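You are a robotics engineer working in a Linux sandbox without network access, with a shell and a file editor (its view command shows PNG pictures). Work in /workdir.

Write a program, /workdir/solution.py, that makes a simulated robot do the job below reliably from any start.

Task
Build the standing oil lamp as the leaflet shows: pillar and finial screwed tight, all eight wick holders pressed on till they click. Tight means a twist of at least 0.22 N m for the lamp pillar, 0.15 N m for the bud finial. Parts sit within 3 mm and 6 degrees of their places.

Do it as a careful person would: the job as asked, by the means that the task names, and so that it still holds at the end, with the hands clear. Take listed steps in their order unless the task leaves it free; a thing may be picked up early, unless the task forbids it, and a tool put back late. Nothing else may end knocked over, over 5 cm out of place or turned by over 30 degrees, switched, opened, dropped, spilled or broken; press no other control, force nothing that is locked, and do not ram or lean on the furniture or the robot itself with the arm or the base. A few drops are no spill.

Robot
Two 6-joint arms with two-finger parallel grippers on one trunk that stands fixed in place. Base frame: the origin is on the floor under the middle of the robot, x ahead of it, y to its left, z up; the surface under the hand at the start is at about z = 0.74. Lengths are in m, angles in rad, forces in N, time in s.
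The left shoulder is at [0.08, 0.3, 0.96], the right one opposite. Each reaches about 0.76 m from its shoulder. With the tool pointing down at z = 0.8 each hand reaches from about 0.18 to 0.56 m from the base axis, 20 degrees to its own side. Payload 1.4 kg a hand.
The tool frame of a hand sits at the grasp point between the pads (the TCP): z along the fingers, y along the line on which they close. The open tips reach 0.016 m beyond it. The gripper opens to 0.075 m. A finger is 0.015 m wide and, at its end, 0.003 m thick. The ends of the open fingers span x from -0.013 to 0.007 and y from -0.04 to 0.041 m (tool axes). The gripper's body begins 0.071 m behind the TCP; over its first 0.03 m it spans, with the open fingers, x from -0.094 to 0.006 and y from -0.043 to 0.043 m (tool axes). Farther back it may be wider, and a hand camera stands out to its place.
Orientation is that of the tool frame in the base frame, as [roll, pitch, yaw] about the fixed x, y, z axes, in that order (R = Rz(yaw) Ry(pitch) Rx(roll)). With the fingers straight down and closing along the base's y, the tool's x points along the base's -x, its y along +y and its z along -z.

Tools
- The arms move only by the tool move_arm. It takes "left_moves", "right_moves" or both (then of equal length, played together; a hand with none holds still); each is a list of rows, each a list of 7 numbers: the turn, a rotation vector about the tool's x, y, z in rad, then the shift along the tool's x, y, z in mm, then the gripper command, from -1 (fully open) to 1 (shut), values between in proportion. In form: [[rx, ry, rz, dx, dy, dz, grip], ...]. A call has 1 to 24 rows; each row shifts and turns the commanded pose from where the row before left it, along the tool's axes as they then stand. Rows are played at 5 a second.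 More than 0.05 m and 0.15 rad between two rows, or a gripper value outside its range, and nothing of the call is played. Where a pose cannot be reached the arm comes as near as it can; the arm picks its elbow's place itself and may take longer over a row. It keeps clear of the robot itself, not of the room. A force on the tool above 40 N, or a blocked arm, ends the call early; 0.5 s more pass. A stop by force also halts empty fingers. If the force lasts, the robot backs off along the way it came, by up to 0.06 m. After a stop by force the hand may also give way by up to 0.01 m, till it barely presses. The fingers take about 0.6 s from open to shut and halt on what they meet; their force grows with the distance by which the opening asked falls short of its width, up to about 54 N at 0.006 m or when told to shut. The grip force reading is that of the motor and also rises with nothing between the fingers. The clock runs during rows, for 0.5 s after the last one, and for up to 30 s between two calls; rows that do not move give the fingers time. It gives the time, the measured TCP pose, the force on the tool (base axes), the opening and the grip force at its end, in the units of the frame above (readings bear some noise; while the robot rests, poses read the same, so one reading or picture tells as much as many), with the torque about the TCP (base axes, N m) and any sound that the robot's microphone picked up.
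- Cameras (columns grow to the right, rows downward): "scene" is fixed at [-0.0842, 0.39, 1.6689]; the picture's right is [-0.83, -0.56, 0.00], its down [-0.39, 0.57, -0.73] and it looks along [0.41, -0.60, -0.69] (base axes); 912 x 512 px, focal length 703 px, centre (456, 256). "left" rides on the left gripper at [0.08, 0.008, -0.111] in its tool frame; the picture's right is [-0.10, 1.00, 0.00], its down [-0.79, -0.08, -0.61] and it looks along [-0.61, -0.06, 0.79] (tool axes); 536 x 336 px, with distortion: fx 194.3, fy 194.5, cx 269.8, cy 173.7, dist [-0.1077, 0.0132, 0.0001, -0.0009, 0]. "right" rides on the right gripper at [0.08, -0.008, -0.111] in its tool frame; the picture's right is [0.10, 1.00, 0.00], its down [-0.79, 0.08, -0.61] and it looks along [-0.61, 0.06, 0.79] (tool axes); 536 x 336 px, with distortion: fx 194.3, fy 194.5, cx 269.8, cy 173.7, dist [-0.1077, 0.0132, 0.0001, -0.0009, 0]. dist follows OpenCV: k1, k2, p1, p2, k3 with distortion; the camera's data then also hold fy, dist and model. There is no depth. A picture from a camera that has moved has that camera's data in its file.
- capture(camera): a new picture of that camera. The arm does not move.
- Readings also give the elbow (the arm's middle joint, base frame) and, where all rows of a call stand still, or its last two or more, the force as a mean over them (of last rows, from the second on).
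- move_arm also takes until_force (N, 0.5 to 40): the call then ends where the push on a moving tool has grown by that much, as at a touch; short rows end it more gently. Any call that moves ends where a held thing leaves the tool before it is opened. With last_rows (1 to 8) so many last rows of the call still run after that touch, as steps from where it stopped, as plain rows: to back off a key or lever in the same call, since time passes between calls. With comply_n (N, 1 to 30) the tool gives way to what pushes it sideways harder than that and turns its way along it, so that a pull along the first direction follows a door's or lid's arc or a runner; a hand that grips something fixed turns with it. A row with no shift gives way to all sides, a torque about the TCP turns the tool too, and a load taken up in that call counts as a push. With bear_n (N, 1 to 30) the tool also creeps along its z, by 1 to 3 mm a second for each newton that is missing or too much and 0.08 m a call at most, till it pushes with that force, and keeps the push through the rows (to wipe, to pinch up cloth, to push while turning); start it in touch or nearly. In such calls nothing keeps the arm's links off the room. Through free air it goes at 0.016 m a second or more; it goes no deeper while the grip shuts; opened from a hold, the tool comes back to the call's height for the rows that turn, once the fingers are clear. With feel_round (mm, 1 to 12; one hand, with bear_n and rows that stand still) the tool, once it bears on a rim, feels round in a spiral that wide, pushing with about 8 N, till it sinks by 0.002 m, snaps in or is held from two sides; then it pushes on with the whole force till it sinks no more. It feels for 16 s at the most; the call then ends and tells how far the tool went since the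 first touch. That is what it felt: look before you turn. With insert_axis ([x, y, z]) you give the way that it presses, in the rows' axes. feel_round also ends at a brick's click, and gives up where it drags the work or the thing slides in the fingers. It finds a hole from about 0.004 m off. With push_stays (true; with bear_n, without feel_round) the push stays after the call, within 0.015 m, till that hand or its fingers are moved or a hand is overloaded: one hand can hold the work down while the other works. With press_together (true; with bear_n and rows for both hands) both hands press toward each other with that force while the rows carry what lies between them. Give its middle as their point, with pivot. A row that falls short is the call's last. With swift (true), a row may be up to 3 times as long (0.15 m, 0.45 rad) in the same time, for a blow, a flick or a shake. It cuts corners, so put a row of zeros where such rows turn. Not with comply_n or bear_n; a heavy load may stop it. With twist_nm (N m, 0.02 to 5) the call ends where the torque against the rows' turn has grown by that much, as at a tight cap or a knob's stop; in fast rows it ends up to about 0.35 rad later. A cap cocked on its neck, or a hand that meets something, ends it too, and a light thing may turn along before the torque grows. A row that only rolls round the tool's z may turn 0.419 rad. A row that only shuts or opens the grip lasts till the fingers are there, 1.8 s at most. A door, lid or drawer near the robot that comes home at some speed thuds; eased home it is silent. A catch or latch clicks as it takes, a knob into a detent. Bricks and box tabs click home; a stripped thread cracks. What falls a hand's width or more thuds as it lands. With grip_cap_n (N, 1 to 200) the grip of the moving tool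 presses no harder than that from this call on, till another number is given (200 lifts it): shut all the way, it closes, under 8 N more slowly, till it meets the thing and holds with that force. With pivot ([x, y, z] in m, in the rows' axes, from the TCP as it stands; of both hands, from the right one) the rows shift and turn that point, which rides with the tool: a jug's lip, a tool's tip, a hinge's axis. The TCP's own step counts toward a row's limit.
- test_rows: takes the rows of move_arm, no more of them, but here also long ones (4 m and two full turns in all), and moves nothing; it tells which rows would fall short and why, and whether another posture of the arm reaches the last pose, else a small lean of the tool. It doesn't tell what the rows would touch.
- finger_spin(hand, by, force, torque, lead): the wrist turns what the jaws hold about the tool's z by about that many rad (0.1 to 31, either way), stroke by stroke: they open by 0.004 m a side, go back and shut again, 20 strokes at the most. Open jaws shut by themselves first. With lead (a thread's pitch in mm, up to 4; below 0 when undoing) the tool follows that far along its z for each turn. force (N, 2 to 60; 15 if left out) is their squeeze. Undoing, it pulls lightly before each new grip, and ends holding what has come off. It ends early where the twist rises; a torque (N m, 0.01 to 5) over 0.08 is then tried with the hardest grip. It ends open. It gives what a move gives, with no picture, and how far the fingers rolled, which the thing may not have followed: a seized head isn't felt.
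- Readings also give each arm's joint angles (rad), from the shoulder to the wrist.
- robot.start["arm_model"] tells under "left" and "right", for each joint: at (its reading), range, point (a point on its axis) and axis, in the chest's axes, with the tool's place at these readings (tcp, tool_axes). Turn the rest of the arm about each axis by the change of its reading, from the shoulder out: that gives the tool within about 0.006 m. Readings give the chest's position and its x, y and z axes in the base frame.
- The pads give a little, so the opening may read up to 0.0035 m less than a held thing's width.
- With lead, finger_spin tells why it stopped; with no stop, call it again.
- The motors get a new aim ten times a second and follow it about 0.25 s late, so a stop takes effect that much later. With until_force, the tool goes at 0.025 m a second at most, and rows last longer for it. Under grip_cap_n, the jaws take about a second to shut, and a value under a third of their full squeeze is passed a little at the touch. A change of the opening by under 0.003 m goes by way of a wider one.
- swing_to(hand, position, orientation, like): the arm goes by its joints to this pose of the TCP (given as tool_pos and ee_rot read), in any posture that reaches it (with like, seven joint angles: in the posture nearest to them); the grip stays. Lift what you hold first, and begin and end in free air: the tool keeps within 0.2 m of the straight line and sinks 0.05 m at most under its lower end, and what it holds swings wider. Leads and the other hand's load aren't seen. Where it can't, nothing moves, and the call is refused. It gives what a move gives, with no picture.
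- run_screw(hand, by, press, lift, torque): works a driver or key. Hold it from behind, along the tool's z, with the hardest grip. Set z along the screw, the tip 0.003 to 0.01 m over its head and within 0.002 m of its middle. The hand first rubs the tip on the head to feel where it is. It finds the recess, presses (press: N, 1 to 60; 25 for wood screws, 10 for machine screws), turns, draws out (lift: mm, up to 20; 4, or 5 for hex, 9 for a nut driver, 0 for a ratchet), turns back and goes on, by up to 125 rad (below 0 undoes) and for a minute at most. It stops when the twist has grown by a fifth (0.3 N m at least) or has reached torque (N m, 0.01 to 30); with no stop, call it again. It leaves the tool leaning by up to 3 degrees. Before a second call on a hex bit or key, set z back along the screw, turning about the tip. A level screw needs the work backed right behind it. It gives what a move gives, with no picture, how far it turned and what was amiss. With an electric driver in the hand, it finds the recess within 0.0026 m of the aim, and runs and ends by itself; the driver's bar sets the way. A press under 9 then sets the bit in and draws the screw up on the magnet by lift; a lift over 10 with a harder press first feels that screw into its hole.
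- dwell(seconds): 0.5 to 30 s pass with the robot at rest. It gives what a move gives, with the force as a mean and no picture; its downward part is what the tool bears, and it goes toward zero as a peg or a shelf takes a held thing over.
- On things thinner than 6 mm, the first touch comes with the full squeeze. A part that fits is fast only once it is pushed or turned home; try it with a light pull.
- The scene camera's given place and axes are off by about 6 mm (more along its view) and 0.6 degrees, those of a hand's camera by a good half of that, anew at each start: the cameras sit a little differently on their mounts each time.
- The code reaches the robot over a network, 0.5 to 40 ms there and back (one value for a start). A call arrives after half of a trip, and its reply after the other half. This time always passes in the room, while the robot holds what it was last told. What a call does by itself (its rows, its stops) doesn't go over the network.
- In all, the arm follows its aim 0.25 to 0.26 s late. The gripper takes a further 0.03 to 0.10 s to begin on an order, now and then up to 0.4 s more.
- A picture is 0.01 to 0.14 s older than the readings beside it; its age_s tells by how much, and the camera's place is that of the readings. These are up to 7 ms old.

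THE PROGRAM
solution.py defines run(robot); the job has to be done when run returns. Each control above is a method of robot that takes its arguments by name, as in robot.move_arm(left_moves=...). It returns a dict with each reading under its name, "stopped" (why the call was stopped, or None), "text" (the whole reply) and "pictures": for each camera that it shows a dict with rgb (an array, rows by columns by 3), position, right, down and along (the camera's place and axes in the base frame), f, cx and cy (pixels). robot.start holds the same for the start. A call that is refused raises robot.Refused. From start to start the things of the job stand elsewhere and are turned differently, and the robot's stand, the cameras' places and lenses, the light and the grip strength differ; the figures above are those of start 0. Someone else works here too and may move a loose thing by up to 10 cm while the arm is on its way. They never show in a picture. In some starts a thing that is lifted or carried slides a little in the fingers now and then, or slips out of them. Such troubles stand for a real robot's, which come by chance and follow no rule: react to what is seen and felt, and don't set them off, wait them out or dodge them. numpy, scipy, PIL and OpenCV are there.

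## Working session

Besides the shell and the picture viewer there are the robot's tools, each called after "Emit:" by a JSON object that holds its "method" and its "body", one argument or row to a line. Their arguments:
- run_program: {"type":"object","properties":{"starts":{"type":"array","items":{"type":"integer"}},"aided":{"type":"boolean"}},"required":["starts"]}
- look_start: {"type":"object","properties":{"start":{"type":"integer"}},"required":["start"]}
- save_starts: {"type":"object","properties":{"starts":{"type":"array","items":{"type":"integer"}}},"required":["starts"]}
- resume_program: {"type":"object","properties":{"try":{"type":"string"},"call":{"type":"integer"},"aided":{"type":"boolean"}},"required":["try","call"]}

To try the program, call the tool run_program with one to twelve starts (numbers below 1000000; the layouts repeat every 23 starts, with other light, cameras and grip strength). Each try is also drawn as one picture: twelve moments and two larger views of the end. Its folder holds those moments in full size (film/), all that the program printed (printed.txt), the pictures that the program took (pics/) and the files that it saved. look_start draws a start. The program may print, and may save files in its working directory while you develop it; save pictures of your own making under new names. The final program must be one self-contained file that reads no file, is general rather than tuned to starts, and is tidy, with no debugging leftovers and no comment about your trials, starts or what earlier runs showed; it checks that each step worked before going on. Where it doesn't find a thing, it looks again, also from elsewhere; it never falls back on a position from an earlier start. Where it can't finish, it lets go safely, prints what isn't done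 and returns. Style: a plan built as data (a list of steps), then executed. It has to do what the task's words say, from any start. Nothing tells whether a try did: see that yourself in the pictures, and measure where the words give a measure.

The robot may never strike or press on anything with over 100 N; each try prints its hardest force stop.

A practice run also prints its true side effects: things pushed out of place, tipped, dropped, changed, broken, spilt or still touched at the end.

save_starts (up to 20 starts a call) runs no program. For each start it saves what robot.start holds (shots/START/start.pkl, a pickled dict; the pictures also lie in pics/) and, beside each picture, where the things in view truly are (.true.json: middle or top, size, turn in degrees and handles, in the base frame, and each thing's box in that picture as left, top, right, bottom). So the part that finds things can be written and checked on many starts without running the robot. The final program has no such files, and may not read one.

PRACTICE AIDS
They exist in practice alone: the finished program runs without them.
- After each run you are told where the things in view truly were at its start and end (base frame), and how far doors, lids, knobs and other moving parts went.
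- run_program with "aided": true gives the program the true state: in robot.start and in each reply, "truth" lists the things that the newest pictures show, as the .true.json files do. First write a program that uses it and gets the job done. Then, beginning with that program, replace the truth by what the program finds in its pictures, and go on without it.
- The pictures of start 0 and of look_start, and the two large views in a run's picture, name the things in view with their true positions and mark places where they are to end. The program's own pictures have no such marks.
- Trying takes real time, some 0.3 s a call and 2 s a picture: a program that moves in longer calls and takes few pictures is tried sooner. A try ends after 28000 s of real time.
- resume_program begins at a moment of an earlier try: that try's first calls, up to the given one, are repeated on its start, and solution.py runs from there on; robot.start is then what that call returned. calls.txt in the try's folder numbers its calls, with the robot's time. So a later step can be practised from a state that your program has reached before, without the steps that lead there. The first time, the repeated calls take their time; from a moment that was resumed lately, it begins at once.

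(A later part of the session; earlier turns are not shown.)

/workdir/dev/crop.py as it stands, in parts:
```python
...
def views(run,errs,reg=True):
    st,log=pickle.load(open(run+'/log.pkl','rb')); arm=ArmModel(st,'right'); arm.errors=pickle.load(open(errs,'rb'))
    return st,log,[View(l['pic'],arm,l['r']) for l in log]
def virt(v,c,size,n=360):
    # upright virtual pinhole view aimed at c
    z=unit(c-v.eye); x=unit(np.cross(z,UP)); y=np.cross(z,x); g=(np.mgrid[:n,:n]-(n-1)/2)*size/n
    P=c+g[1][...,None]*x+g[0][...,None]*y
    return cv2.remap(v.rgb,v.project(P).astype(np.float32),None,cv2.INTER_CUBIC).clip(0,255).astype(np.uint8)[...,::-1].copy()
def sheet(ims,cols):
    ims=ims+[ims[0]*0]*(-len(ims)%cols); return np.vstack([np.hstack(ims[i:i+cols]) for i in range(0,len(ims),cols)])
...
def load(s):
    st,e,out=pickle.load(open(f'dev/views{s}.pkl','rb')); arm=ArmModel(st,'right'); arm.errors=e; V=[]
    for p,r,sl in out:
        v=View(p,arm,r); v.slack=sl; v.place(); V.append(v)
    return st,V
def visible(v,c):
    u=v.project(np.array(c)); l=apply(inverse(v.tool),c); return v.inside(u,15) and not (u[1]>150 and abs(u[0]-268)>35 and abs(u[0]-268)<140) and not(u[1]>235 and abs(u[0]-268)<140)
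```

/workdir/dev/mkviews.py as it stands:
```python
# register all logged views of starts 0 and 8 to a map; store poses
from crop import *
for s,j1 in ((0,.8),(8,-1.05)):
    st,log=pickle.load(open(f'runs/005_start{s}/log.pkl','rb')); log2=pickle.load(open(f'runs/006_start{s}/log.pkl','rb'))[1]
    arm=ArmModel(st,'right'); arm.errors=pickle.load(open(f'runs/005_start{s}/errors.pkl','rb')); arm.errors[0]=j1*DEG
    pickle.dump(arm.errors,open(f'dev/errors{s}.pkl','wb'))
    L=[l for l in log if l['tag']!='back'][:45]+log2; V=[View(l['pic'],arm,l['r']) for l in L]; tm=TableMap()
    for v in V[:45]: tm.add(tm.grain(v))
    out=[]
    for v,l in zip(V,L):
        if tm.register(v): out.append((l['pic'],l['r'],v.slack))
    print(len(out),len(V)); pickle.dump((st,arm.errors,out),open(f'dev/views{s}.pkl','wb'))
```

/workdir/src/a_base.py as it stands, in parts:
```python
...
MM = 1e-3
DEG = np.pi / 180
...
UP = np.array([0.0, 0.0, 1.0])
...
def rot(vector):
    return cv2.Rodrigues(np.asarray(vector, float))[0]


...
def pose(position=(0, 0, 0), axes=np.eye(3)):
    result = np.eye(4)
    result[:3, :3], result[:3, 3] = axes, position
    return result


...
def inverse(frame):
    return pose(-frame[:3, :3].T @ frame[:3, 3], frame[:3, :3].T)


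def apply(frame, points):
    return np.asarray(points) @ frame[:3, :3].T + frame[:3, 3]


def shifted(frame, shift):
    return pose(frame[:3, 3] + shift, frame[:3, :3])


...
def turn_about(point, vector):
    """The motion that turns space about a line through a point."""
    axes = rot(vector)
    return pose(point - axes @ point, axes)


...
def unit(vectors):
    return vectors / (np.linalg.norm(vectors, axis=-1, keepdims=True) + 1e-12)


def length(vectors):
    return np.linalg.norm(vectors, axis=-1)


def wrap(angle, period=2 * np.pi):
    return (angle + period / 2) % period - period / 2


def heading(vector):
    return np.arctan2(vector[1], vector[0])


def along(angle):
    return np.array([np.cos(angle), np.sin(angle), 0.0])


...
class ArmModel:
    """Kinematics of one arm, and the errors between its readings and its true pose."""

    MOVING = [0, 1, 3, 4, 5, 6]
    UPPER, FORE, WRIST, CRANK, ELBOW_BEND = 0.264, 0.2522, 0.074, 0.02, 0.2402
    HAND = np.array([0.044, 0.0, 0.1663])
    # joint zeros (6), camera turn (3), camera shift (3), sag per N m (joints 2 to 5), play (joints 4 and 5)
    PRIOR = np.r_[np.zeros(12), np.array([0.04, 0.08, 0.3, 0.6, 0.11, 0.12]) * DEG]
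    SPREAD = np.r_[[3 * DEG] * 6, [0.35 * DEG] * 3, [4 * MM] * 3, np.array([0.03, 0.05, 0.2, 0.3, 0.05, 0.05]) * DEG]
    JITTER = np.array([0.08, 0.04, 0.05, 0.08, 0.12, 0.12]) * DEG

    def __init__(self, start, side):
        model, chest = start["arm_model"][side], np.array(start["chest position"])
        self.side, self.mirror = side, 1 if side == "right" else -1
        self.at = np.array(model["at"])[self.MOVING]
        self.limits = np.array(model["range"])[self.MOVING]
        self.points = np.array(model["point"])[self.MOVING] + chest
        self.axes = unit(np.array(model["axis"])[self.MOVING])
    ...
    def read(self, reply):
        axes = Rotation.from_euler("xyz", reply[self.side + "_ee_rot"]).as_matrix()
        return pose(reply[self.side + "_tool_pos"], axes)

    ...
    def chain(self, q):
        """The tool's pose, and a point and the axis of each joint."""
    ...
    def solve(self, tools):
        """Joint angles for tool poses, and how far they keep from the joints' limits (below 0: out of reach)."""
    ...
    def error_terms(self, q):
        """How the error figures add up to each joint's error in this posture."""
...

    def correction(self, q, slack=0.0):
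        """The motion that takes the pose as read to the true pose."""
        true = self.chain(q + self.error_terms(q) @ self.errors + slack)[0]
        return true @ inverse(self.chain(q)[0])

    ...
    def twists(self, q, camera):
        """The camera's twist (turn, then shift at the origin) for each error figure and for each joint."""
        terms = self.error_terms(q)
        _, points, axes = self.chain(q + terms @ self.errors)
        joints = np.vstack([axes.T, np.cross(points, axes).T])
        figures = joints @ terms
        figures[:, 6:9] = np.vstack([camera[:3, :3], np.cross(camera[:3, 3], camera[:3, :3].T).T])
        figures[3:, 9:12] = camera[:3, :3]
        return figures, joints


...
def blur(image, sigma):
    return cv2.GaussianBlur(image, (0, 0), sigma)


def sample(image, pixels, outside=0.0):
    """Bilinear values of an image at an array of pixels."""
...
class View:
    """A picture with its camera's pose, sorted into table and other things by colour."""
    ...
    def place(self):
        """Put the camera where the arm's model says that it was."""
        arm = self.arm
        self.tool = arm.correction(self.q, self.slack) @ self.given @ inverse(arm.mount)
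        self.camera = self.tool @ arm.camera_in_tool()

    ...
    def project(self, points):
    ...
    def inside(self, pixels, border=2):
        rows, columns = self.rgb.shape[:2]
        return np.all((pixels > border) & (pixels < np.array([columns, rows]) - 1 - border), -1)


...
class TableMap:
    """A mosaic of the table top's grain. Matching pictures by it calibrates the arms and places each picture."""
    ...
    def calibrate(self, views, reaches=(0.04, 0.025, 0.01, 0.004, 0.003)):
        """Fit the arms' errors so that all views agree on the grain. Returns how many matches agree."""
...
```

View /workdir/view/a.png

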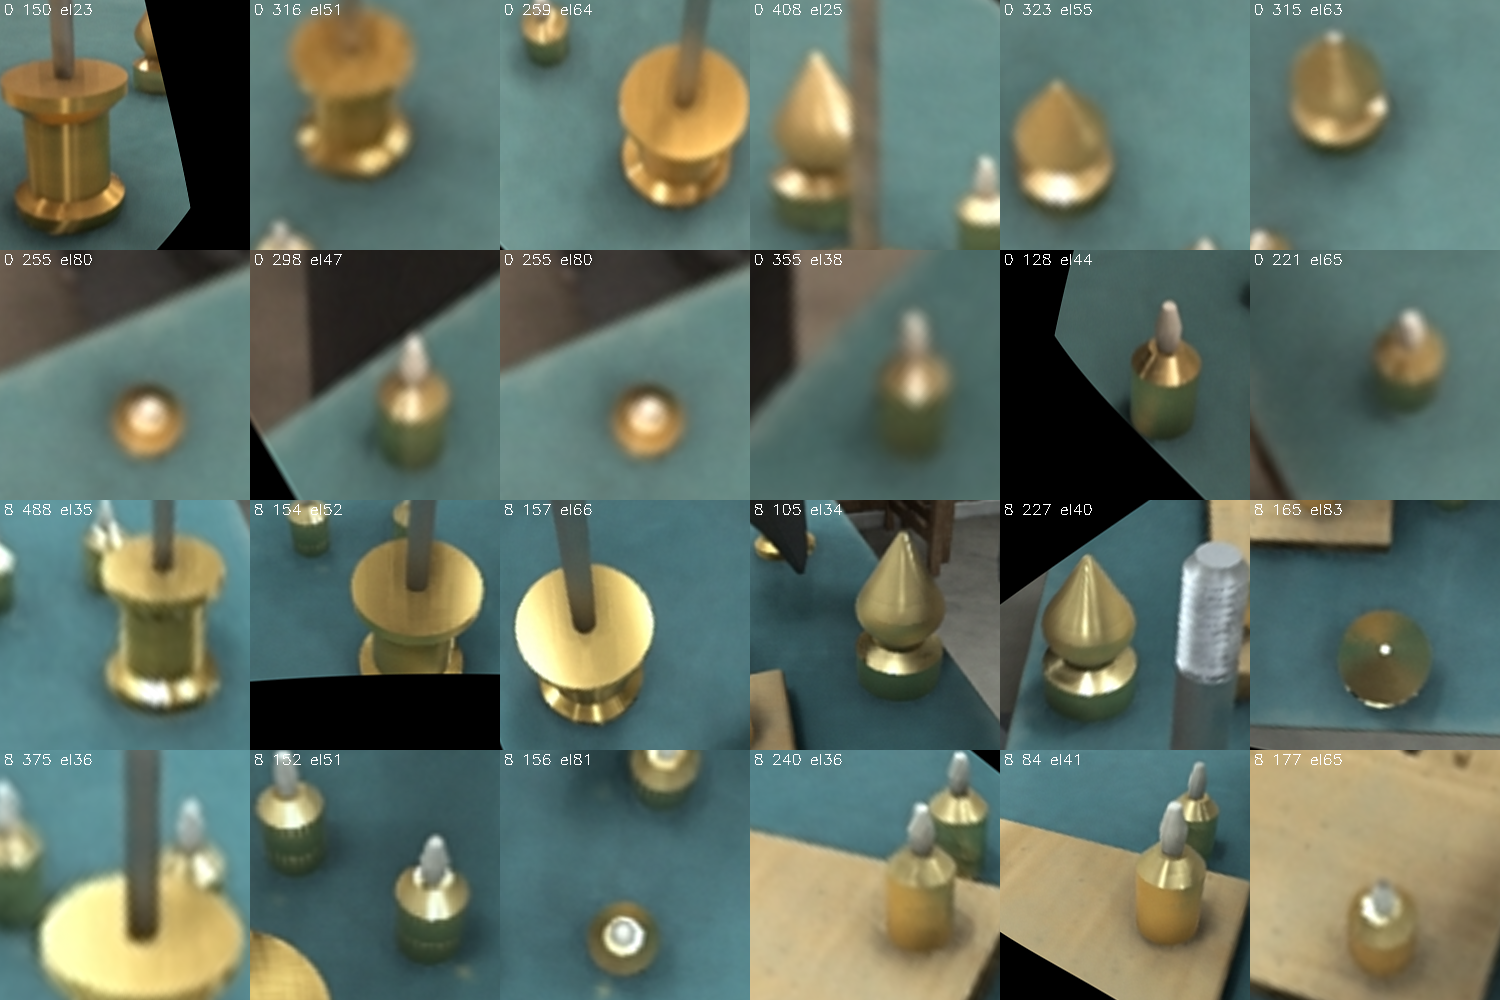

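```bash
cd /workdir; cat > src/b_shapes.py <<'E'
from a_base import *


# ---------------------------------------------------------------- the lamp's parts

class Shape:
    """A turned part, given by its profile in mm (radius, height), with beaks drawn out of its rim if it has any."""

    def __init__(self, name, profile, beaks=0, beak=(0, 1, 0), pins=(0, 0)):
        self.name, self.beaks, self.beak = name, beaks, beak
        self.profile = np.array(profile, float) * MM
        self.height = self.profile[:, 1].max()
        pieces = [np.linspace(a, b, int(length(b - a) / (3 * MM)) + 1, endpoint=False)
                  for a, b in zip(self.profile, self.profile[1:])]
        radii, heights = np.vstack(pieces + [self.profile[-1:]]).T[:, :, None]
        count = 120 if radii.max() > 30 * MM else 48
        angles = np.arange(count) * 2 * np.pi / count
        heights = heights + 0 * angles
        if beaks:
            reach, half_width, rise = beak
            rim, rim_height = self.profile[self.profile[:, 0].argmax()]
            share = np.clip((radii - rim) / (9 * MM) + 1, 0, 1) * np.clip(heights / rim_height, 0, 1) * np.clip(
                1 - abs(wrap(angles, 2 * np.pi / beaks)) / (half_width * DEG), 0, 1)
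            radii, heights = radii + share * reach * MM, heights + share * rise * MM
        self.grid = np.stack([radii * np.cos(angles), radii * np.sin(angles), heights], -1)
        self.radius = float(length(self.grid[..., :2]).max())
        low, high = self.grid[:-1], self.grid[1:]
        self.quads = np.stack([low, np.roll(low, -1, 1), np.roll(high, -1, 1), high], 2)
        self.middles = self.quads.mean(2)
        self.normals = unit(np.cross(self.quads[:, :, 2] - self.quads[:, :, 0],
                                     self.quads[:, :, 3] - self.quads[:, :, 1]))
        self.pins = [(pins[0] * along(2 * np.pi * k / beaks) + pins[1] * UP) * MM for k in range(beaks)]

    def outline(self, view, frame):
        """Points of the part (in its own frame) on its outline in a view, and the outward normals in the picture."""
        eye = apply(inverse(frame), view.eye)
        front = np.sum(self.normals * (eye - self.middles), -1) > 0
        k, j = np.nonzero(front[:-1] != front[1:])
        m, n = np.nonzero(front != np.roll(front, -1, 1))
        ends = np.vstack([self.quads[k, j, 2:], self.quads[m, n, 1:3]])
        hidden = np.vstack([self.middles[k + front[k, j], j], self.middles[m, (n + front[m, n]) % front.shape[1]]])
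        pixels = view.project(apply(frame, ends))
        middle, run = pixels.mean(1), pixels[:, 1] - pixels[:, 0]
        normals = unit(run[:, ::-1] * (1, -1))
        normals *= np.sign(np.sum(normals * (middle - view.project(apply(frame, hidden))), 1))[:, None]
        keep = view.inside(middle, 5)
        if keep.any():
            corner = middle[keep].min(0) - 4
            mask = self.paint(view, frame, corner, middle[keep].max(0) + 4 - corner, 2, front)
            keep &= sample(mask, (middle + normals - corner) * 2) < 0.5
        return ends.mean(1)[keep], normals[keep], np.minimum(length(run), 2.0)[keep]

    def paint(self, view, frame, corner, size, zoom=1, front=None):
        """The part's silhouette within a window of the view."""
        if front is None:
            front = np.sum(self.normals * (apply(inverse(frame), view.eye) - self.middles), -1) > 0
        mask = np.zeros(np.ceil(np.asarray(size)[::-1] * zoom).astype(int), np.float32)
        for quad in np.int32((view.project(apply(frame, self.quads[front])) - corner) * zoom * 16):
            cv2.fillConvexPoly(mask, quad, 1.0, shift=4)
        return mask


PROFILES = dict(
    foot=[(0, 0), (65, 0), (65, 5), (60, 8), (58, 12), (40, 22), (22, 26), (22, 28), (4, 28), (4, 113), (3, 114),
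          (0, 114)],
    drip=[(0, 0), (45, 0), (53, 10), (52, 11), (44, 3), (12, 3), (12, 24), (0, 24)],
    knop=[(0, 0), (12, 0), (12, 3), (21.5, 14), (21.5, 18), (13, 27), (13, 30), (0, 30)],
    ring=[(0, 0), (15, 0), (17.5, 3), (17.5, 15), (15, 18), (0, 18)],
    pillar=[(0, 0), (16, 0), (16, 4), (12, 8), (12, 34), (17, 39), (17, 44), (3, 44), (3, 127), (2, 128), (0, 128)],
    five=[(0, 0), (54, 0), (62, 11), (61, 12), (53, 3), (11, 3), (11, 24), (0, 24)],
    baluster=[(0, 0), (13, 0), (13, 2), (9, 7), (16, 15), (16, 18), (9, 27), (13, 30), (13, 32), (0, 32)],
    three=[(0, 0), (36, 0), (44, 11), (43, 12), (35, 3), (11, 3), (11, 22), (0, 22)],
    finial=[(0, 0), (13.5, 0), (13.5, 10), (7, 15), (12, 22), (12, 28), (1, 48), (0, 48)],
    holder=[(0, 0), (7, 0), (7, 15), (3, 20), (2, 20.5), (2.7, 24), (1.2, 31), (0, 31)])


def edge_image(view):
    """Colour channels in which the outlines of brass stand out more than its highlights."""
    if not hasattr(view, "edges"):
        red, green, blue = np.moveaxis(np.sqrt(blur(view.rgb, 0.5) + 4), 2, 0)
        view.edges = np.dstack([red - blue, 1.5 * (green - (red + blue) / 2), 0.2 * (red + green + blue) / 3])
    return view.edges


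def find_edges(view, pixels, normals, reach):
    """For outline points, how far out along their normals the edge lies (pixels), and how clear it is."""
    steps = np.arange(-reach - 1, reach + 1.01, 0.5)
    strip = sample(edge_image(view), pixels[:, None] + steps[:, None] * normals[:, None])
    slope = length(strip[:, 2:] - strip[:, :-2])
    left, peak, right = slope[:, :-2], slope[:, 1:-1], slope[:, 2:]
    score = (peak >= left) * (peak > right) * np.minimum(peak, 0.6) * np.exp(-0.7 * (steps[2:-2] / reach) ** 2)
    rows, best = np.arange(len(pixels)), score.argmax(1)
    left, peak, right = left[rows, best], peak[rows, best], right[rows, best]
    offset = steps[2:-2][best] + 0.25 * (left - right) / np.minimum(left + right - 2 * peak, -1e-6)
    return offset, np.clip((peak - 0.06) / 0.25, 0, 1) * (score[rows, best] > 0)


def fit(shape, frame, views, spread, reaches=(4, 3, 2, 2), carried=False):
    """Refine a part's pose on its outline. spread is the prior's deviation: turn, then shift, in the frame's parent.

    Returns the pose and the share of the outline that was found.
    """
    spread, total, found = np.maximum(spread, 1e-7), np.zeros(6), 0.0
    for reach in reaches:
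        normal, pull, hits, count = np.diag(spread ** -2.0), -total / spread ** 2, 0.0, 1e-6
        for view in views:
            parent = view.tool if carried else np.eye(4)
            local, normals, spans = shape.outline(view, parent @ frame)
            if len(local) < 5:
                continue
            points = apply(frame, local)
            pixels = view.project(apply(parent, points))
            offset, clear = find_edges(view, pixels, normals, reach)
            gain = np.stack([np.sum((view.project(apply(parent, points + 1e-4 * axis)) - pixels) * normals, 1)
                             for axis in np.eye(3)], 1) / 1e-4
            rows = np.c_[np.cross(points - frame[:3, 3], gain), gain]
            weight = spans * clear / (1 + (offset / (0.35 * reach)) ** 2) ** 2
            normal += (rows.T * weight) @ rows
            pull += (rows.T * weight) @ offset
            hits, count = hits + np.sum(spans * clear * (abs(offset) < 1)), count + spans.sum()
        step = np.linalg.solve(normal, pull)
        total, found = total + step, hits / count
        frame = pose(frame[:3, 3] + step[3:], rot(step[:3]) @ frame[:3, :3])
    return frame, found
E
cat > dev/prof.py <<'E'
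from crop import *
from b_shapes import *
import json,os
np.set_printoptions(precision=1,suppress=True,linewidth=170)
NAMES={'oil lamp foot':'foot','drip plate':'drip','pot-shaped knop':'knop','ribbed ring':'ring','five-beaked oil dish':'five','lamp baluster':'baluster','three-beaked oil dish':'three','lamp pillar':'pillar','bud finial':'finial','wick holder':'holder'}
BE={'five':(5,(14,9,2)),'three':(3,(15,15,2))}
def mk(n,prof=None,beak=None): return Shape(n,prof if prof is not None else PROFILES[n],*((BE[n][0],beak if beak is not None else BE[n][1]) if n in BE else ()))
def overlay(v,sh,F,size,n=300,c=None):
    c=apply(F,[0,0,sh.height/2]) if c is None else c; im=virt(v,c,size,n); z=unit(c-v.eye); x=unit(np.cross(z,UP)); y=np.cross(z,x)
    P=apply(F,sh.outline(v,F)[0])-v.eye; P=P/(P@z)[:,None]*length(c-v.eye)
    for a,b in zip(P@x/size*n+(n-1)/2,P@y/size*n+(n-1)/2): cv2.circle(im,(int(a*16),int(b*16)),10,(255,0,255),-1,cv2.LINE_AA,4)
    return im
if __name__=='__main__':
  out=[]
  for s in (0,8):
    st,V=load(s)
    for t in st['truth']:
        n=NAMES[t['name']]; sh=mk(n); c=np.array(t['centre']); W=sorted([v for v in V if visible(v,c)],key=lambda v:length(v.eye-c))[:14]
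        best=None
        d=c-[.06,-.3,0]; 
        for a in (-2,-1,0,1,2):
          for yaw in ([0] if not sh.beaks else np.arange(0,360/sh.beaks,15)):
            p=np.array([.06,-.3,0])+rot([0,0,a*DEG])@d; F=pose(np.r_[p[:2],t['foot_top_z'][0]],rot([0,0,yaw*DEG]))
            F,q=fit(sh,F,W[:4],np.array([0,0,.2 if sh.beaks else 0,.01,.01,0]),(5,4,2))
            if best is None or q>best[1]: best=F,q
        F,q=fit(sh,best[0],W,np.array([0,0,.2 if sh.beaks else 0,.01,.01,0]),(3,2,2,2))
        e=F[:3,3]-c; print(s,n,'q %.2f'%q,'radial %.1f tang deg %.2f'%(e[:2]@unit(d[:2])/MM,np.cross(unit(d*[1,1,0]),e)[2]/length(d[:2])/DEG),'yaw',round(heading(F[:3,0])/DEG,1),t['yaw'])
        out.append((s,n,F))
  pickle.dump(out,open('dev/objs.pkl','wb'))
E
time python3 dev/prof.py
```

```text
0 foot q 0.20 radial -0.2 tang deg 0.93 yaw 0.0 -81.0
0 drip q 0.27 radial 1.1 tang deg 0.13 yaw -0.0 -90.0
0 knop q 0.17 radial -0.4 tang deg 1.03 yaw -0.0 178.0
0 ring q 0.95 radial 6.1 tang deg 0.03 yaw -0.0 -72.0
0 five q 0.29 radial 0.5 tang deg -0.05 yaw 45.0 -90.0
0 baluster q 0.67 radial 6.3 tang deg 0.29 yaw -0.0 -40.0
0 three q 0.68 radial 2.0 tang deg 1.16 yaw -2.4 86.0
0 pillar q 0.28 radial 1.5 tang deg 1.93 yaw 0.0 -10.0
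0 finial q 0.79 radial 8.6 tang deg 1.97 yaw 0.0 163.0
0 holder q 0.21 radial -1.4 tang deg 2.17 yaw 0.0 -85.0
0 holder q 0.29 radial 0.9 tang deg -0.13 yaw 0.0 172.0
0 holder q 0.17 radial -0.3 tang deg -0.13 yaw -0.0 114.0
0 holder q 0.27 radial 1.8 tang deg 2.08 yaw -0.0 111.0
0 holder q 0.25 radial 1.2 tang deg 0.00 yaw -0.0 -111.0
0 holder q 0.17 radial -2.0 tang deg 1.45 yaw 0.0 -75.0
0 holder q 0.14 radial -0.1 tang deg -1.94 yaw -0.0 -170.0
8 foot q 0.42 radial -4.1 tang deg -0.91 yaw 0.0 -90.0
8 drip q 0.36 radial -1.8 tang deg -1.09 yaw -0.0 51.0
8 knop q 0.25 radial -0.3 tang deg -0.99 yaw 0.0 -92.0
8 ring q 0.28 radial -1.2 tang deg -0.05 yaw -0.0 -45.0
8 five q 0.49 radial 0.4 tang deg -0.92 yaw 44.2 -85.0
8 baluster q 0.30 radial -1.0 tang deg -0.12 yaw 0.0 128.0
8 three q 0.33 radial -1.6 tang deg -1.09 yaw 60.6 20.0
8 pillar q 0.30 radial -1.5 tang deg -1.97 yaw 0.0 -128.0
8 finial q 0.21 radial -1.6 tang deg -2.11 yaw 0.0 -113.0
8 holder q 0.63 radial -2.4 tang deg -1.82 yaw 0.0 -15.0
8 holder q 0.20 radial -0.2 tang deg -1.09 yaw 0.0 -96.0
8 holder q 0.22 radial -0.6 tang deg -0.95 yaw -0.0 -39.0
8 holder q 0.36 radial -2.3 tang deg -1.96 yaw -0.0 -134.0
8 holder q 0.23 radial -0.7 tang deg 0.07 yaw -0.0 129.0
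8 holder q 0.34 radial -0.9 tang deg 0.58 yaw -0.0 -65.0
8 holder q 0.18 radial 0.8 tang deg 2.06 yaw -0.0 101.0
real	0m20.736s
user	0m20.416s
sys	0m0.503s
```

```bash
cd /workdir; cat >> src/b_shapes.py <<'E'


def search(shape, frame, views, reach, step):
    """The shift over the table that best puts the part's outline between brass and table in all views."""
    shifts = np.c_[np.mgrid[-reach:reach + 1e-9:step, -reach:reach + 1e-9:step].reshape(2, -1).T]
    shifts = np.c_[shifts, np.zeros(len(shifts))]
    score = np.zeros(len(shifts))
    for view in views:
        local, normals, spans = shape.outline(view, frame)
        if len(local) < 5:
            continue
        keep = np.searchsorted(np.cumsum(spans), np.linspace(0.01, 0.99, 40) * spans.sum())
        pixels = view.project(apply(frame, local[keep]) + shifts[:, None])
        table = blur(view.table.astype(np.float32), 0.8)
        score += np.mean(sample(table, pixels + 2 * normals[keep]) - sample(table, pixels - 1.5 * normals[keep]), 1)
    return shifted(frame, shifts[score.argmax()]), score.max() / len(views)
E
python3 - <<'E'
s=open('/workdir/dev/prof.py').read()
i=s.index("        best=None"); j=s.index("        out.append")
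s=s[:i]+'''        yaw=t['yaw']*DEG; F=pose(np.r_[c[:2],t['foot_top_z'][0]],rot([0,0,yaw])); F,sc=search(sh,F,W[:8],.024,.0015); best=None
        for a in ([0] if not sh.beaks else np.arange(0,360/sh.beaks,6)):
            G,sc=search(sh,F@pose((0,0,0),rot([0,0,a*DEG])),W[:8],.006,.0015)
            if best is None or sc>best[1]: best=G,sc,a
        F,q=fit(sh,best[0],W,np.array([0,0,.2 if sh.beaks else 0,.01,.01,0]),(3,2,2,2))
        print(s,n,'sc %.2f q %.2f'%(best[1],q),np.round(c[:2]*1000),(F[:2,3]-c[:2])/MM,(round(heading(F[:3,0])/DEG,1),t['yaw']) if sh.beaks else '')
'''+s[j:]
open('/workdir/dev/prof.py','w').write(s)
E
python3 dev/prof.py
```

```text
0 foot sc 0.35 q 0.40 [ 440. -350.] [15.6  4.4] 
0 drip sc 0.37 q 0.50 [ 450. -505.] [17.1  2.6] 
0 knop sc 0.43 q 0.66 [ 313. -215.] [9.5 3.4] 
0 ring sc 0.55 q 0.95 [422. -14.] [4.7 4. ] 
0 five sc 0.32 q 0.32 [ 428. -170.] [18.6  8.8] (np.float64(-36.0), -90.0)
0 baluster sc 0.62 q 0.81 [ 548. -113.] [5.3 5.6] 
0 three sc 0.43 q 0.62 [ 450. -670.] [8.6 7.4] (np.float64(117.3), 86.0)
0 pillar sc 0.57 q 0.81 [ 331. -573.] [16.   3.1] 
0 finial sc 0.69 q 0.81 [ 310. -681.] [18.1  0.9] 
0 holder sc 0.71 q 0.62 [ 219. -263.] [10.5  1.5] 
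0 holder sc 0.79 q 0.77 [ 218. -563.] [15.8 -1.5] 
0 holder sc 0.65 q 0.67 [ 228. -158.] [7.9 2.3] 
0 holder sc 0.74 q 0.76 [ 278. -638.] [17.3 -0.4] 
0 holder sc 0.57 q 0.86 [ 523. -165.] [8.7 6.8] 
0 holder sc 0.79 q 0.76 [ 264. -117.] [7.7 3. ] 
0 holder sc 0.70 q 0.80 [ 311. -167.] [8.9 3.2] 
8 foot sc 0.51 q 0.69 [ 469. -353.] [-6.8 -5.7] 
8 drip sc 0.62 q 0.84 [ 494. -519.] [-11.6  -7.5] 
8 knop sc 0.51 q 0.69 [ 367. -156.] [-5.5 -4.8] 
8 ring sc 0.85 q 0.95 [343. -73.] [-3.  -3.8] 
8 five sc 0.46 q 0.61 [ 480. -186.] [ 1.5 -3.7] (np.float64(-31.2), -85.0)
8 baluster sc 0.71 q 0.70 [443.  -9.] [-2.8 -6. ] 
8 three sc 0.55 q 0.68 [ 448. -682.] [-14.5   1.3] (np.float64(49.8), 20.0)
8 pillar sc 0.47 q 0.57 [ 291. -553.] [-10.5  -3.3] 
8 finial sc 0.65 q 0.75 [ 267. -439.] [-9.  -3.3] 
8 holder sc 0.66 q 0.74 [ 298. -606.] [-11.6  -4.8] 
8 holder sc 0.66 q 0.69 [ 266. -226.] [-5.5 -2.8] 
8 holder sc 0.11 q 0.22 [ 318. -416.] [-20.4 -22.2] 
8 holder sc 0.61 q 0.66 [ 324. -459.] [-8.7 -4.6] 
8 holder sc 0.65 q 0.57 [ 292. -188.] [-4.4 -3. ] 
8 holder sc 0.65 q 0.64 [ 269. -100.] [-3.3 -1.5] 
8 holder sc 0.73 q 0.68 [ 277. -308.] [-6.1 -3.4] 
```

```bash
cd /workdir; python3 - <<'E'
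s=open('src/a_base.py').read()
s=s.replace('''    # joint zeros (6), camera turn (3), camera shift (3), sag per N m (joints 2 to 5), play (joints 4 and 5)
    PRIOR = np.r_[np.zeros(12), np.array([0.04, 0.08, 0.3, 0.6, 0.11, 0.12]) * DEG]
    SPREAD = np.r_[[3 * DEG] * 6, [0.35 * DEG] * 3, [4 * MM] * 3, np.array([0.03, 0.05, 0.2, 0.3, 0.05, 0.05]) * DEG]
''','''    # joint zeros (6), camera turn (3), camera shift (3), sag per N m (joints 2 to 5), play (joints 4 and 5),
    # the base's lean (2) and shift (3)
    PRIOR = np.r_[np.zeros(12), np.array([0.05, 0.09, 0.25, 0.5, 0.1, 0.08]) * DEG, np.zeros(5)]
    SPREAD = np.r_[[3 * DEG] * 6, [0.35 * DEG] * 3, [4 * MM] * 3, np.array([0.02, 0.04, 0.15, 0.2, 0.05, 0.05]) * DEG,
                   [0.5 * DEG] * 2, 8 * MM, 8 * MM, 4 * MM]
''')
s=s.replace('''        true = self.chain(q + self.error_terms(q) @ self.errors + slack)[0]
''','''        true = self.stand() @ self.chain(q + self.error_terms(q) @ self.errors + slack)[0]
''')
s=s.replace('''    def correction(self''','''    def stand(self):
        return shifted(turn_about(self.base, np.r_[self.errors[18:20], 0]), self.errors[20:23])

    def correction(self''')
s=s.replace('''        joints = np.vstack([axes.T, np.cross(points, axes).T])
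''','''        points, axes = apply(self.stand(), points), axes @ self.stand()[:3, :3].T
        joints = np.vstack([axes.T, np.cross(points, axes).T])
''')
s=s.replace('''        return figures, joints''','''        figures[:, 18:20] = np.vstack([np.eye(3), np.cross(self.base, np.eye(3)).T])[:, :2]
        figures[3:, 20:23] = np.eye(3)
        return figures, joints''')
open('src/a_base.py','w').write(s)
E
cat > dev/t4.py <<'E'
import sys,pickle,time
sys.path.insert(0,'src')
from a_base import *
np.set_printoptions(precision=2,suppress=True,linewidth=190)
def show(a): e=a.errors; print('  off',e[:6]/DEG,'mrot',e[6:9]/DEG,'mtr',e[9:12]/MM,'sag',e[12:18]/DEG,'base',e[18:20]/DEG,e[20:]/MM)
if __name__=='__main__':
    s=int(sys.argv[1]); run=f'runs/005_start{s}'
    st,log=pickle.load(open(run+'/log.pkl','rb')); log2=pickle.load(open(f'runs/006_start{s}/log.pkl','rb'))[1]
    for L in (log[0:10],log[14:24],log[:26]+log2[:20]):
        arm=ArmModel(st,'right'); V=[View(l['pic'],arm,l['r']) for l in L]; tm=TableMap(); t=time.time()
        if len(L)>10: arm.errors=e; [v.place() for v in V]
        n=tm.calibrate(V,*(() if len(L)==10 else ((.005,.003),))); e=arm.errors; print(s,n); show(arm)
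    pickle.dump(arm.errors,open(run+'/errors.pkl','wb'))
E
export OMP_NUM_THREADS=1; python3 dev/t4.py 0 > /tmp/o0 & python3 dev/t4.py 8; wait; cat /tmp/o0
```

```text
8 1577
  off [ 0.01  0.48 -0.15  0.44 -0.06 -0.86] mrot [-0.11  0.05 -0.03] mtr [ 1.95  5.16 -0.8 ] sag [0.03 0.09 0.34 0.51 0.11 0.08] base [-0.04 -0.88] [ 0.    0.   -2.28]
8 2219
  off [ 0.01  0.25 -0.36  0.73 -0.16 -0.98] mrot [-0.07 -0.01 -0.08] mtr [1.8  4.19 1.57] sag [0.06 0.1  0.33 0.51 0.11 0.07] base [-0.2  -0.73] [ 0.    0.   -1.25]
8 13816
  off [ 0.02  0.5  -0.2   0.59 -0.12 -0.94] mrot [-0.04  0.02 -0.1 ] mtr [1.77 4.88 1.18] sag [0.03 0.08 0.29 0.53 0.12 0.08] base [-0.05 -0.97] [ 0.    0.   -1.47]
0 1512
  off [ 0.01 -0.12 -0.01 -2.98 -0.31 -3.99] mrot [-0.27  0.25  0.11] mtr [ 1.19 -1.39 -4.85] sag [0.05 0.08 0.15 0.52 0.08 0.09] base [ 0.06 -0.69] [ 0.    0.   -1.38]
0 1456
  off [ 0.01 -0.23 -0.18 -2.81 -0.4  -4.1 ] mrot [-0.16  0.2   0.06] mtr [ 0.93 -1.6  -3.86] sag [0.06 0.09 0.31 0.52 0.1  0.09] base [-0.07 -0.54] [ 0.    0.   -1.22]
0 14022
  off [-0.05 -0.17  0.21 -3.11 -0.41 -4.  ] mrot [-0.2   0.19  0.04] mtr [ 0.72 -1.65 -3.73] sag [0.04 0.07 0.3  0.53 0.05 0.06] base [-0.   -0.66] [0.   0.   0.38]
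```

```bash
cd /workdir; export OMP_NUM_THREADS=1; sed -i 's/for s,j1 in ((0,.8),(8,-1.05))/for s,j1,sh in ((0,-.35,(-10.5,2.6)),(8,-.13,(6.8,0)))/; s/arm.errors\[0\]=j1\*DEG/arm.errors[0]=j1*DEG; arm.errors[20:22]=np.array(sh)*MM/' dev/mkviews.py; python3 dev/mkviews.py
cat > dev/prof2.py <<'E'
from prof import *
D={s:load(s) for s in (0,8)}; objs=[]
for s,(st,V) in D.items():
    for t in st['truth']:
        n=NAMES[t['name']]; sh=mk(n); c=np.array(t['centre']); W=sorted([v for v in V if visible(v,c)],key=lambda v:length(v.eye-c))[:12]
        F=pose(np.r_[c[:2],t['foot_top_z'][0]],rot([0,0,t['yaw']*DEG])); sp=np.array([0,0,.2 if sh.beaks else 0,.01,.01,0])
        F,q=max([fit(sh,F@pose((0,0,0),rot([0,0,a*DEG])),W,sp,(4,3,2,2)) for a in ([0] if not sh.beaks else np.arange(0,360/sh.beaks,6))],key=lambda x:x[1])
        print(s,n,'q %.2f'%q,(F[:2,3]-c[:2])/MM,(round(wrap(heading(F[:3,0])/DEG-t['yaw'],360/sh.beaks),1)) if sh.beaks else '',end=' | ')
        objs.append((s,n,F))
pickle.dump(objs,open('dev/objs.pkl','wb'))
E
python3 dev/prof2.py
cat > dev/prof3.py <<'E'
from prof import *
D={s:load(s) for s in (0,8)}; objs=pickle.load(open('dev/objs.pkl','rb')); ims=[]
for n in sys.argv[1:]:
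    sh=SHAPES[n] if 'SHAPES' in globals() else mk(n); C=[]
    for s,m,F in objs:
        if m!=n: continue
        c=apply(F,[0,0,min(sh.height/2,.022)])
        for v in D[s][1]:
            if visible(v,c) and v.inside(v.project(apply(F,sh.grid[:8].reshape(-1,3)))).mean()>.95: C.append((length(v.eye-c),np.degrees(np.arcsin(unit(v.eye-c)[2])),v,F,c))
    for lo,hi in ((0,30),(30,45),(45,65),(65,90)):
        w=[x for x in C if lo<x[1]<hi] or C; d,el,v,F,c=min(w,key=lambda x:x[0])
        ims.append(overlay(v,sh,F,max(sh.radius*2.2,min(sh.height,.05)*1.3),400,c))
cv2.imwrite('view/a.png',sheet(ims,4))
E
python3 dev/prof3.py foot drip five three
```

```text
75 76
79 80
0 foot q 0.36 [ 1.  -0.8]  | 0 drip q 0.53 [ 0.6 -0.4]  | 0 knop q 0.74 [1.6 0.1]  | 0 ring q 0.97 [ 2.3 -0.6]  | 0 five q 0.32 [0.  0.7] -6.5 | 0 baluster q 0.80 [ 2.  -1.3]  | 0 three q 0.69 [-2.  -1.2] 30.0 | 0 pillar q 0.79 [ 1.4 -0.2]  | 0 finial q 0.83 [ 1.5 -1.4]  | 0 holder q 0.69 [2.  0.4]  | 0 holder q 0.76 [ 1.5 -1.5]  | 0 holder q 0.52 [1.5 0.7]  | 0 holder q 0.74 [ 1.5 -1.7]  | 0 holder q 0.56 [ 2.3 -0.7]  | 0 holder q 0.59 [2.  0.8]  | 0 holder q 0.65 [2.1 0.3]  | 8 foot q 0.48 [2.3 0.2]  | 8 drip q 0.65 [1.8 0.1]  | 8 knop q 0.67 [ 1.1 -0.2]  | 8 ring q 0.91 [2.3 0.6]  | 8 five q 0.27 [-0.2 -0.3] -29.6 | 8 baluster q 0.72 [1.5 0.5]  | 8 three q 0.51 [0.6 1.2] 29.7 | 8 pillar q 0.51 [1.5 0.1]  | 8 finial q 0.71 [1.9 0.1]  | 8 holder q 0.37 [ 1.6 -0.2]  | 8 holder q 0.57 [1.4 0.2]  | 8 holder q 0.44 [ 1.1 -0.6]  | 8 holder q 0.41 [ 1.5 -0.2]  | 8 holder q 0.53 [1.2 0.2]  | 8 holder q 0.52 [1.1 0.7]  | 8 holder q 0.46 [1.3 0.2]  | 
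```

View /workdir/view/a.png

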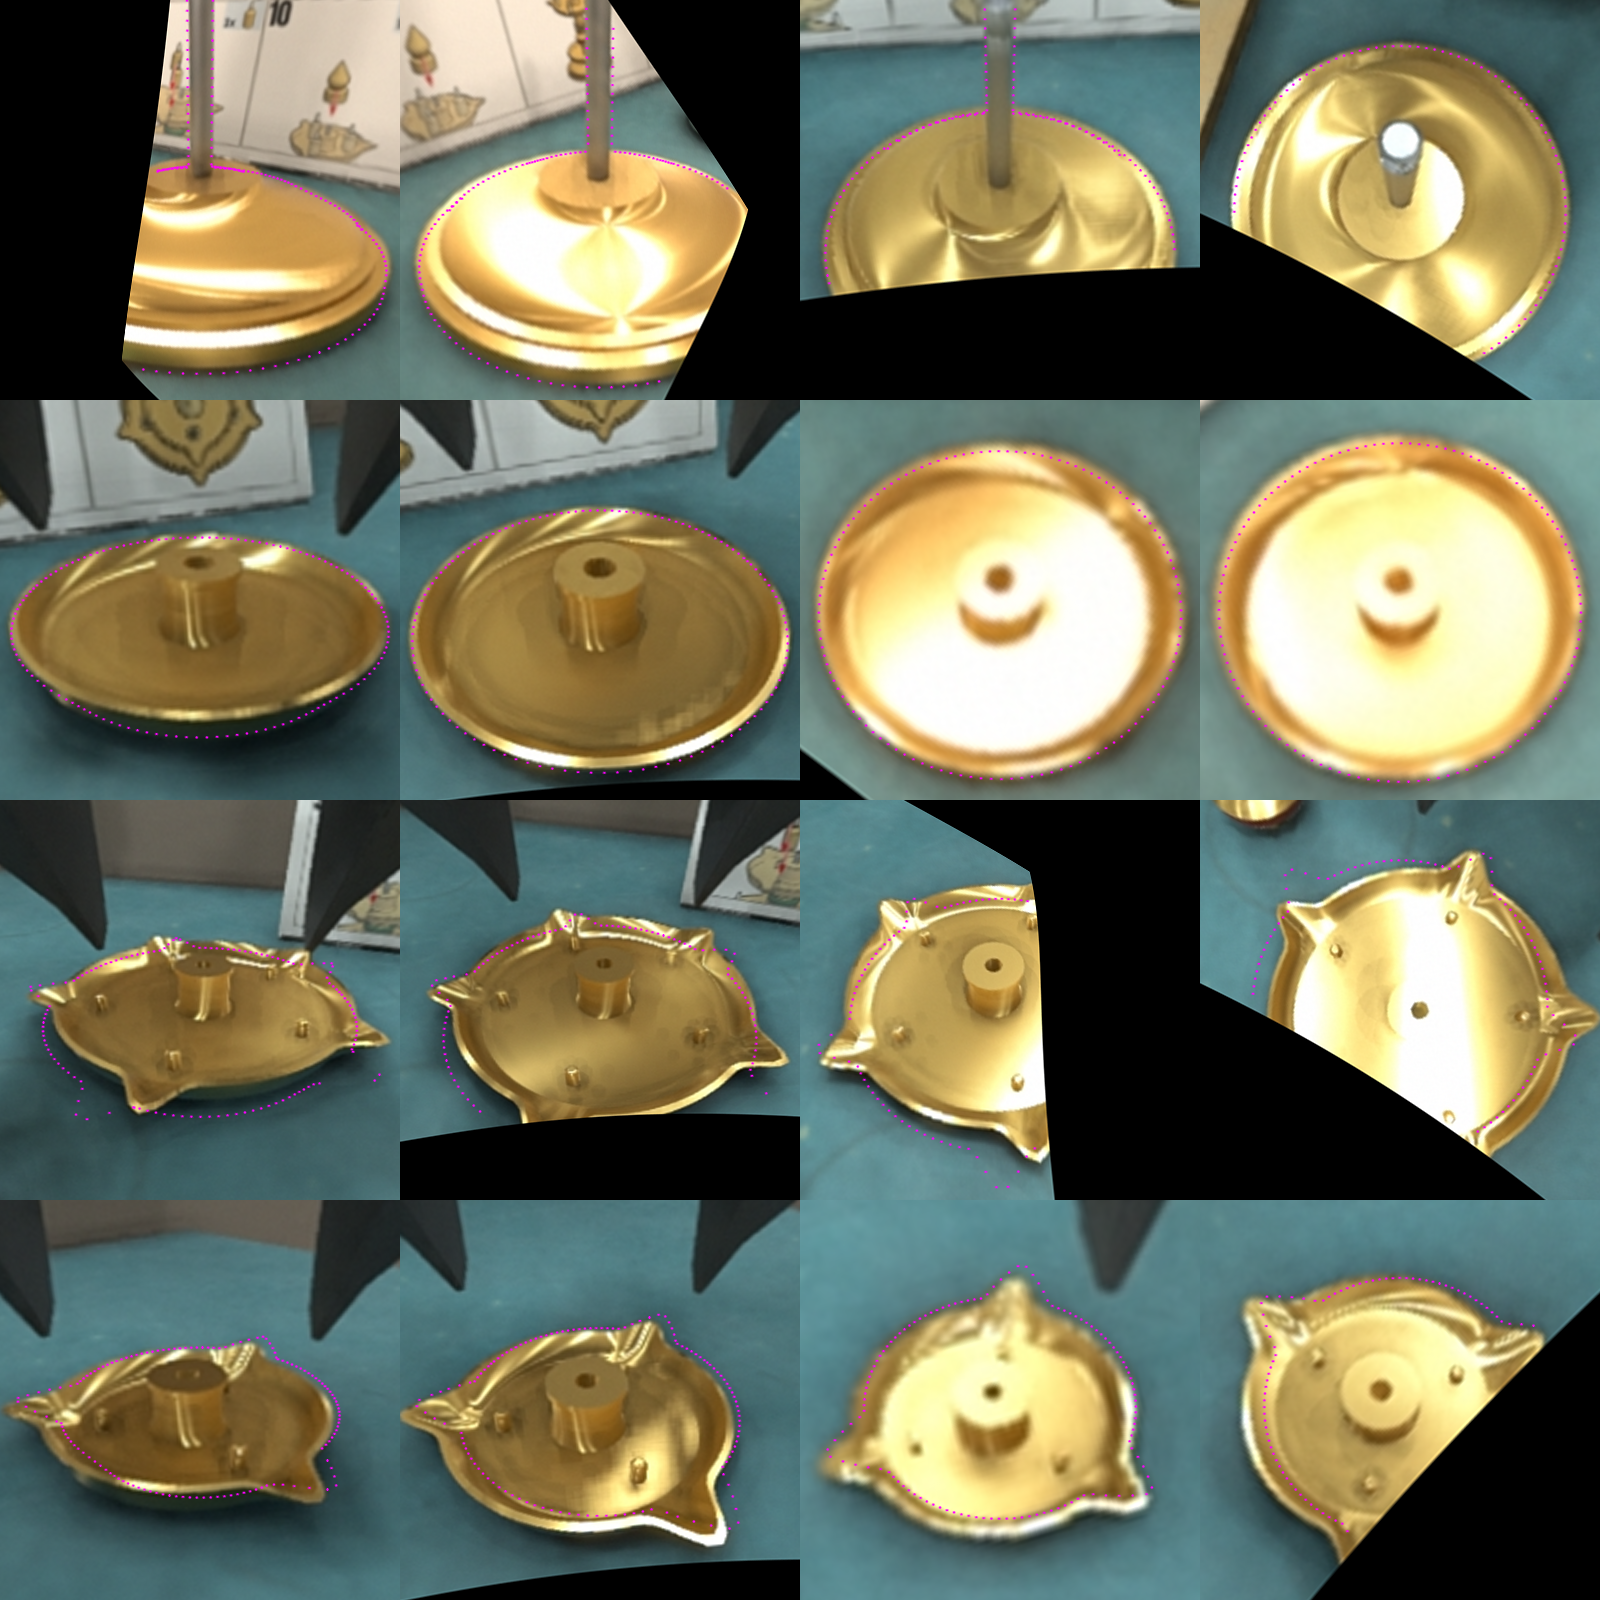

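```bash
cd /workdir; export OMP_NUM_THREADS=1; python3 - <<'E'
s=open('src/b_shapes.py').read()
s=s.replace('''            reach, half_width, rise = beak
            rim, rim_height = self.profile[self.profile[:, 0].argmax()]
            share = np.clip((radii - rim) / (9 * MM) + 1, 0, 1) * np.clip(heights / rim_height, 0, 1) * np.clip(
                1 - abs(wrap(angles, 2 * np.pi / beaks)) / (half_width * DEG), 0, 1)
''','''            reach, half_width, rise, power = beak
            point = np.clip(1 - abs(wrap(angles, 2 * np.pi / beaks)) / (half_width * DEG), 0, 1) ** power
            share = np.clip((radii - radii.max()) / (9 * MM) + 1, 0, 1) * point
''').replace('beak=(0, 1, 0)','beak=None').replace('count = 120 if','count = 180 if beaks else 96 if')
open('src/b_shapes.py','w').write(s)
E
cat > dev/prof4.py <<'E'
from prof import *
from scipy.optimize import least_squares
from scipy.spatial import cKDTree
np.set_printoptions(precision=2,suppress=True,linewidth=170)
def dish(R,Z,t,hub,H): return [(0,Z-t-.01),(R-1,Z-t),(R,Z-t/2),(R-.7,Z),(R-9,3),(hub,3),(hub,H),(0,H)]
PAR=dict(
 foot=([65,7,61,10,42,21,21,30,4,4],lambda p:([(0,2),(p[0],2),(p[0],p[1]),(p[2],p[3]),(56,14),(p[4],p[5]),(p[6],p[7]-4),(p[6],p[7]),(p[8],p[7]),(p[8],100),(p[9],100.1),(p[9],113),(3,114),(0,114)],)),
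 drip=([53,12,2],lambda p:(dish(*p,12,24),)),
 five=([62,13,2,14,10,2,1.3],lambda p:(dish(*p[:3],11,24),5,p[3:])),
 three=([44,13,2,15,16,2,1.3],lambda p:(dish(*p[:3],11,22),3,p[3:])),
 knop=([12,21.5,14,18,13,27,13,30],lambda p:([(0,0),(p[0],0),(p[0],3),(p[1],p[2]),(p[1],p[3]),(p[4],p[5]),(p[6],p[7]),(0,p[7])],)),
 ring=([15,17.5,3,15,15,18],lambda p:([(0,0),(p[0],0),(p[1],p[2]),(p[1],p[3]),(p[4],p[5]),(0,p[5])],)),
 baluster=([13,9,7,16,14,18,9,27,13,32],lambda p:([(0,0),(p[0],0),(p[0],2),(p[1],p[2]),(p[3],p[4]),(p[3],p[5]),(p[6],p[7]),(p[8],p[9]-2),(p[8],p[9]),(0,p[9])],)),
 pillar=([16,4,12,17,39,44,3,3,128],lambda p:([(0,0),(p[0],0),(p[0],p[1]),(p[2],p[1]+4),(p[2],p[4]-4),(p[3],p[4]),(p[3],p[5]),(p[6],p[5]),(p[6],116),(p[7],116.1),(p[7],p[8]-1),(2,p[8]),(0,p[8])],)),
 finial=([13.5,10,7,15,11.5,21,12.3,27,6.5,38,48],lambda p:([(0,0),(p[0],0),(p[0],p[1]),(p[2],p[3]),(p[4],p[5]),(p[6],p[7]),(p[8],p[9]),(1,p[10]),(0,p[10])],)),
 holder=([7,15,3,20,2.5,24,31],lambda p:([(0,0),(p[0],0),(p[0],p[1]),(p[2],p[3]),(1.8,p[3]+.3),(p[4],p[5]),(1.1,p[6]),(0,p[6])],)))
D={s:load(s) for s in (0,8)}; objs=pickle.load(open('dev/objs.pkl','rb')); ims=[]
for n in sys.argv[1:]:
    p0,f=PAR[n]; p0=np.array(p0,float); p=np.r_[p0,0]; sh=Shape(n,*f(p0)); O=[]; C=[]
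    for s,m,F in objs:
        if m!=n: continue
        c=apply(F,[0,0,.01]); V=sorted([v for v in D[s][1] if visible(v,c)],key=lambda v:length(v.eye-c)); el=lambda v:np.degrees(np.arcsin(unit(v.eye-c)[2]))
        W=list({id(v):v for v in V[:5]+[v for v in V if el(v)<42][:3]+[v for v in V if el(v)>65][:2]}.values())
        if n=='holder': W=[v for v in W if length(v.eye-c)<.16]
        if not W: continue
        if sh.beaks:
            t=[t for t in D[s][0]['truth'] if NAMES[t['name']]==n][0]; y=t['yaw']*DEG+np.pi/2
            F=pose(np.r_[t['centre'][:2],.74]-along(y)*(.0072)+[.0015,0,0],rot([0,0,y])); F2=pose(np.r_[t['centre'][:2],.74]+along(y)*(.0072)+[.0015,0,0],rot([0,0,y+np.pi]))
            r=[fit(sh,G,W,np.array([0,0,.2,.01,.01,0])) for G in (F,F2)]; print([x[1] for x in r]); F=max(r,key=lambda x:x[1])[0]
        O.append([F,W])
    for it in range(4):
        M=[]
        for o in O:
            o[0],q=fit(sh,o[0],o[1],np.array([0,0,.2 if sh.beaks else 0,.01,.01,0]),(3,2,2))
            for v in o[1]:
                l,nr,sp=sh.outline(v,o[0]); px=v.project(apply(o[0],l)); off,cl=find_edges(v,px,nr,2.5 if it else 4); ok=(cl>.5)&(sample(v.table.astype(np.float32),px+nr*(off[:,None]+3.5))>.9)
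                if ok.sum()>5: M.append((v,o[0],(px+nr*off[:,None])[ok],np.sqrt(sp[ok])))
        def res(p):
            sh=Shape(n,*f(p[:-1])); r=[]
            for v,F,pt,w in M:
                l,nr,sp=sh.outline(v,F); px=v.project(apply(F,l)); i=cKDTree(px).query(pt)[1]; r.append(w*(np.sum((pt-px[i])*nr[i],1)-p[-1]))
            return np.r_[np.concatenate(r),(p[:-1]-p0)*.3]
        r0=res(p); J=np.array([(res(p+.25*e)-res(p-.25*e))/.5 for e in np.eye(len(p))]).T; w=1/(1+(r0/.6)**2); w[-len(p0):]=1
        p=p-np.linalg.solve((J.T*w)@J+np.eye(len(p))*.5,(J.T*w)@r0); sh=Shape(n,*f(p[:-1]))
    print(n,p,'mad %.2f q %.2f'%(np.median(abs(r0)),q))
    for F,W in O:
        c=apply(F,[0,0,min(sh.height/2,.022)]); C+=[(length(v.eye-c),np.degrees(np.arcsin(unit(v.eye-c)[2])),v,F,c) for v in W]
    pickle.dump([o[0] for o in O],open(f'dev/pose_{n}.pkl','wb'))
    ims=[]
    for lo,hi in ((0,32),(32,55),(55,90)):
        w=[x for x in C if lo<x[1]<hi] or C; d,el,v,F,c=min(w,key=lambda x:x[0])
        ims.append(overlay(v,sh,F,max(sh.radius*2.2,min(sh.height,.05)*1.3),300,c))
    cv2.imwrite(f'view/p_{n}.png',np.hstack(ims))
E
python3 dev/prof4.py foot drip knop ring baluster finial > /tmp/o0 2>&1 & python3 dev/prof4.py five three pillar holder; wait; cat /tmp/o0; python3 -c "
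import cv2,numpy as np
I=[cv2.imread(f'view/p_{n}.png') for n in 'foot drip five three knop ring baluster finial pillar holder'.split()]
cv2.imwrite('view/a.png',np.vstack([np.hstack(I[i:i+2]) for i in range(0,10,2)]))"
```

```text
[np.float64(0.23262779389215305), np.float64(0.5372895851768107)]
[np.float64(0.2067086386114846), np.float64(0.48715336398864006)]
five [63.1  12.02  1.64 13.57 10.87  0.85  1.04  0.4 ] mad 0.40 q 0.89
[np.float64(0.24250103502146017), np.float64(0.5700472325116304)]
[np.float64(0.16288580264225785), np.float64(0.5313401796446601)]
three [44.86 12.42  0.86 14.08 15.9   0.91  1.36  0.2 ] mad 0.43 q 0.80
pillar [ 15.84   5.03  11.75  17.28  37.02  40.52   2.82   2.99 128.07   0.02] mad 0.38 q 0.89
holder [ 6.74 16.76  3.8  20.25  2.78 24.29 30.83  0.1 ] mad 0.31 q 0.83
foot [65.26  7.26 61.31 11.59 42.11 21.46 21.5  31.6   3.63  3.76  0.23] mad 0.34 q 0.90
drip [51.94 11.56  0.42  1.4 ] mad 0.82 q 0.55
knop [12.91 21.68 14.67 19.09 12.95 27.51 12.61 29.65 -0.14] mad 0.43 q 0.84
ring [14.01 17.02  2.68 15.02 15.46 16.86  0.25] mad 0.32 q 0.99
baluster [12.42  8.47  6.38 14.94 14.57 17.62  9.24 28.19 12.23 32.39  0.13] mad 0.38 q 0.89
finial [13.62 12.84  7.   15.   12.17 20.95 13.05 27.1   7.27 38.4  48.78 -0.3 ] mad 0.38 q 0.78
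```

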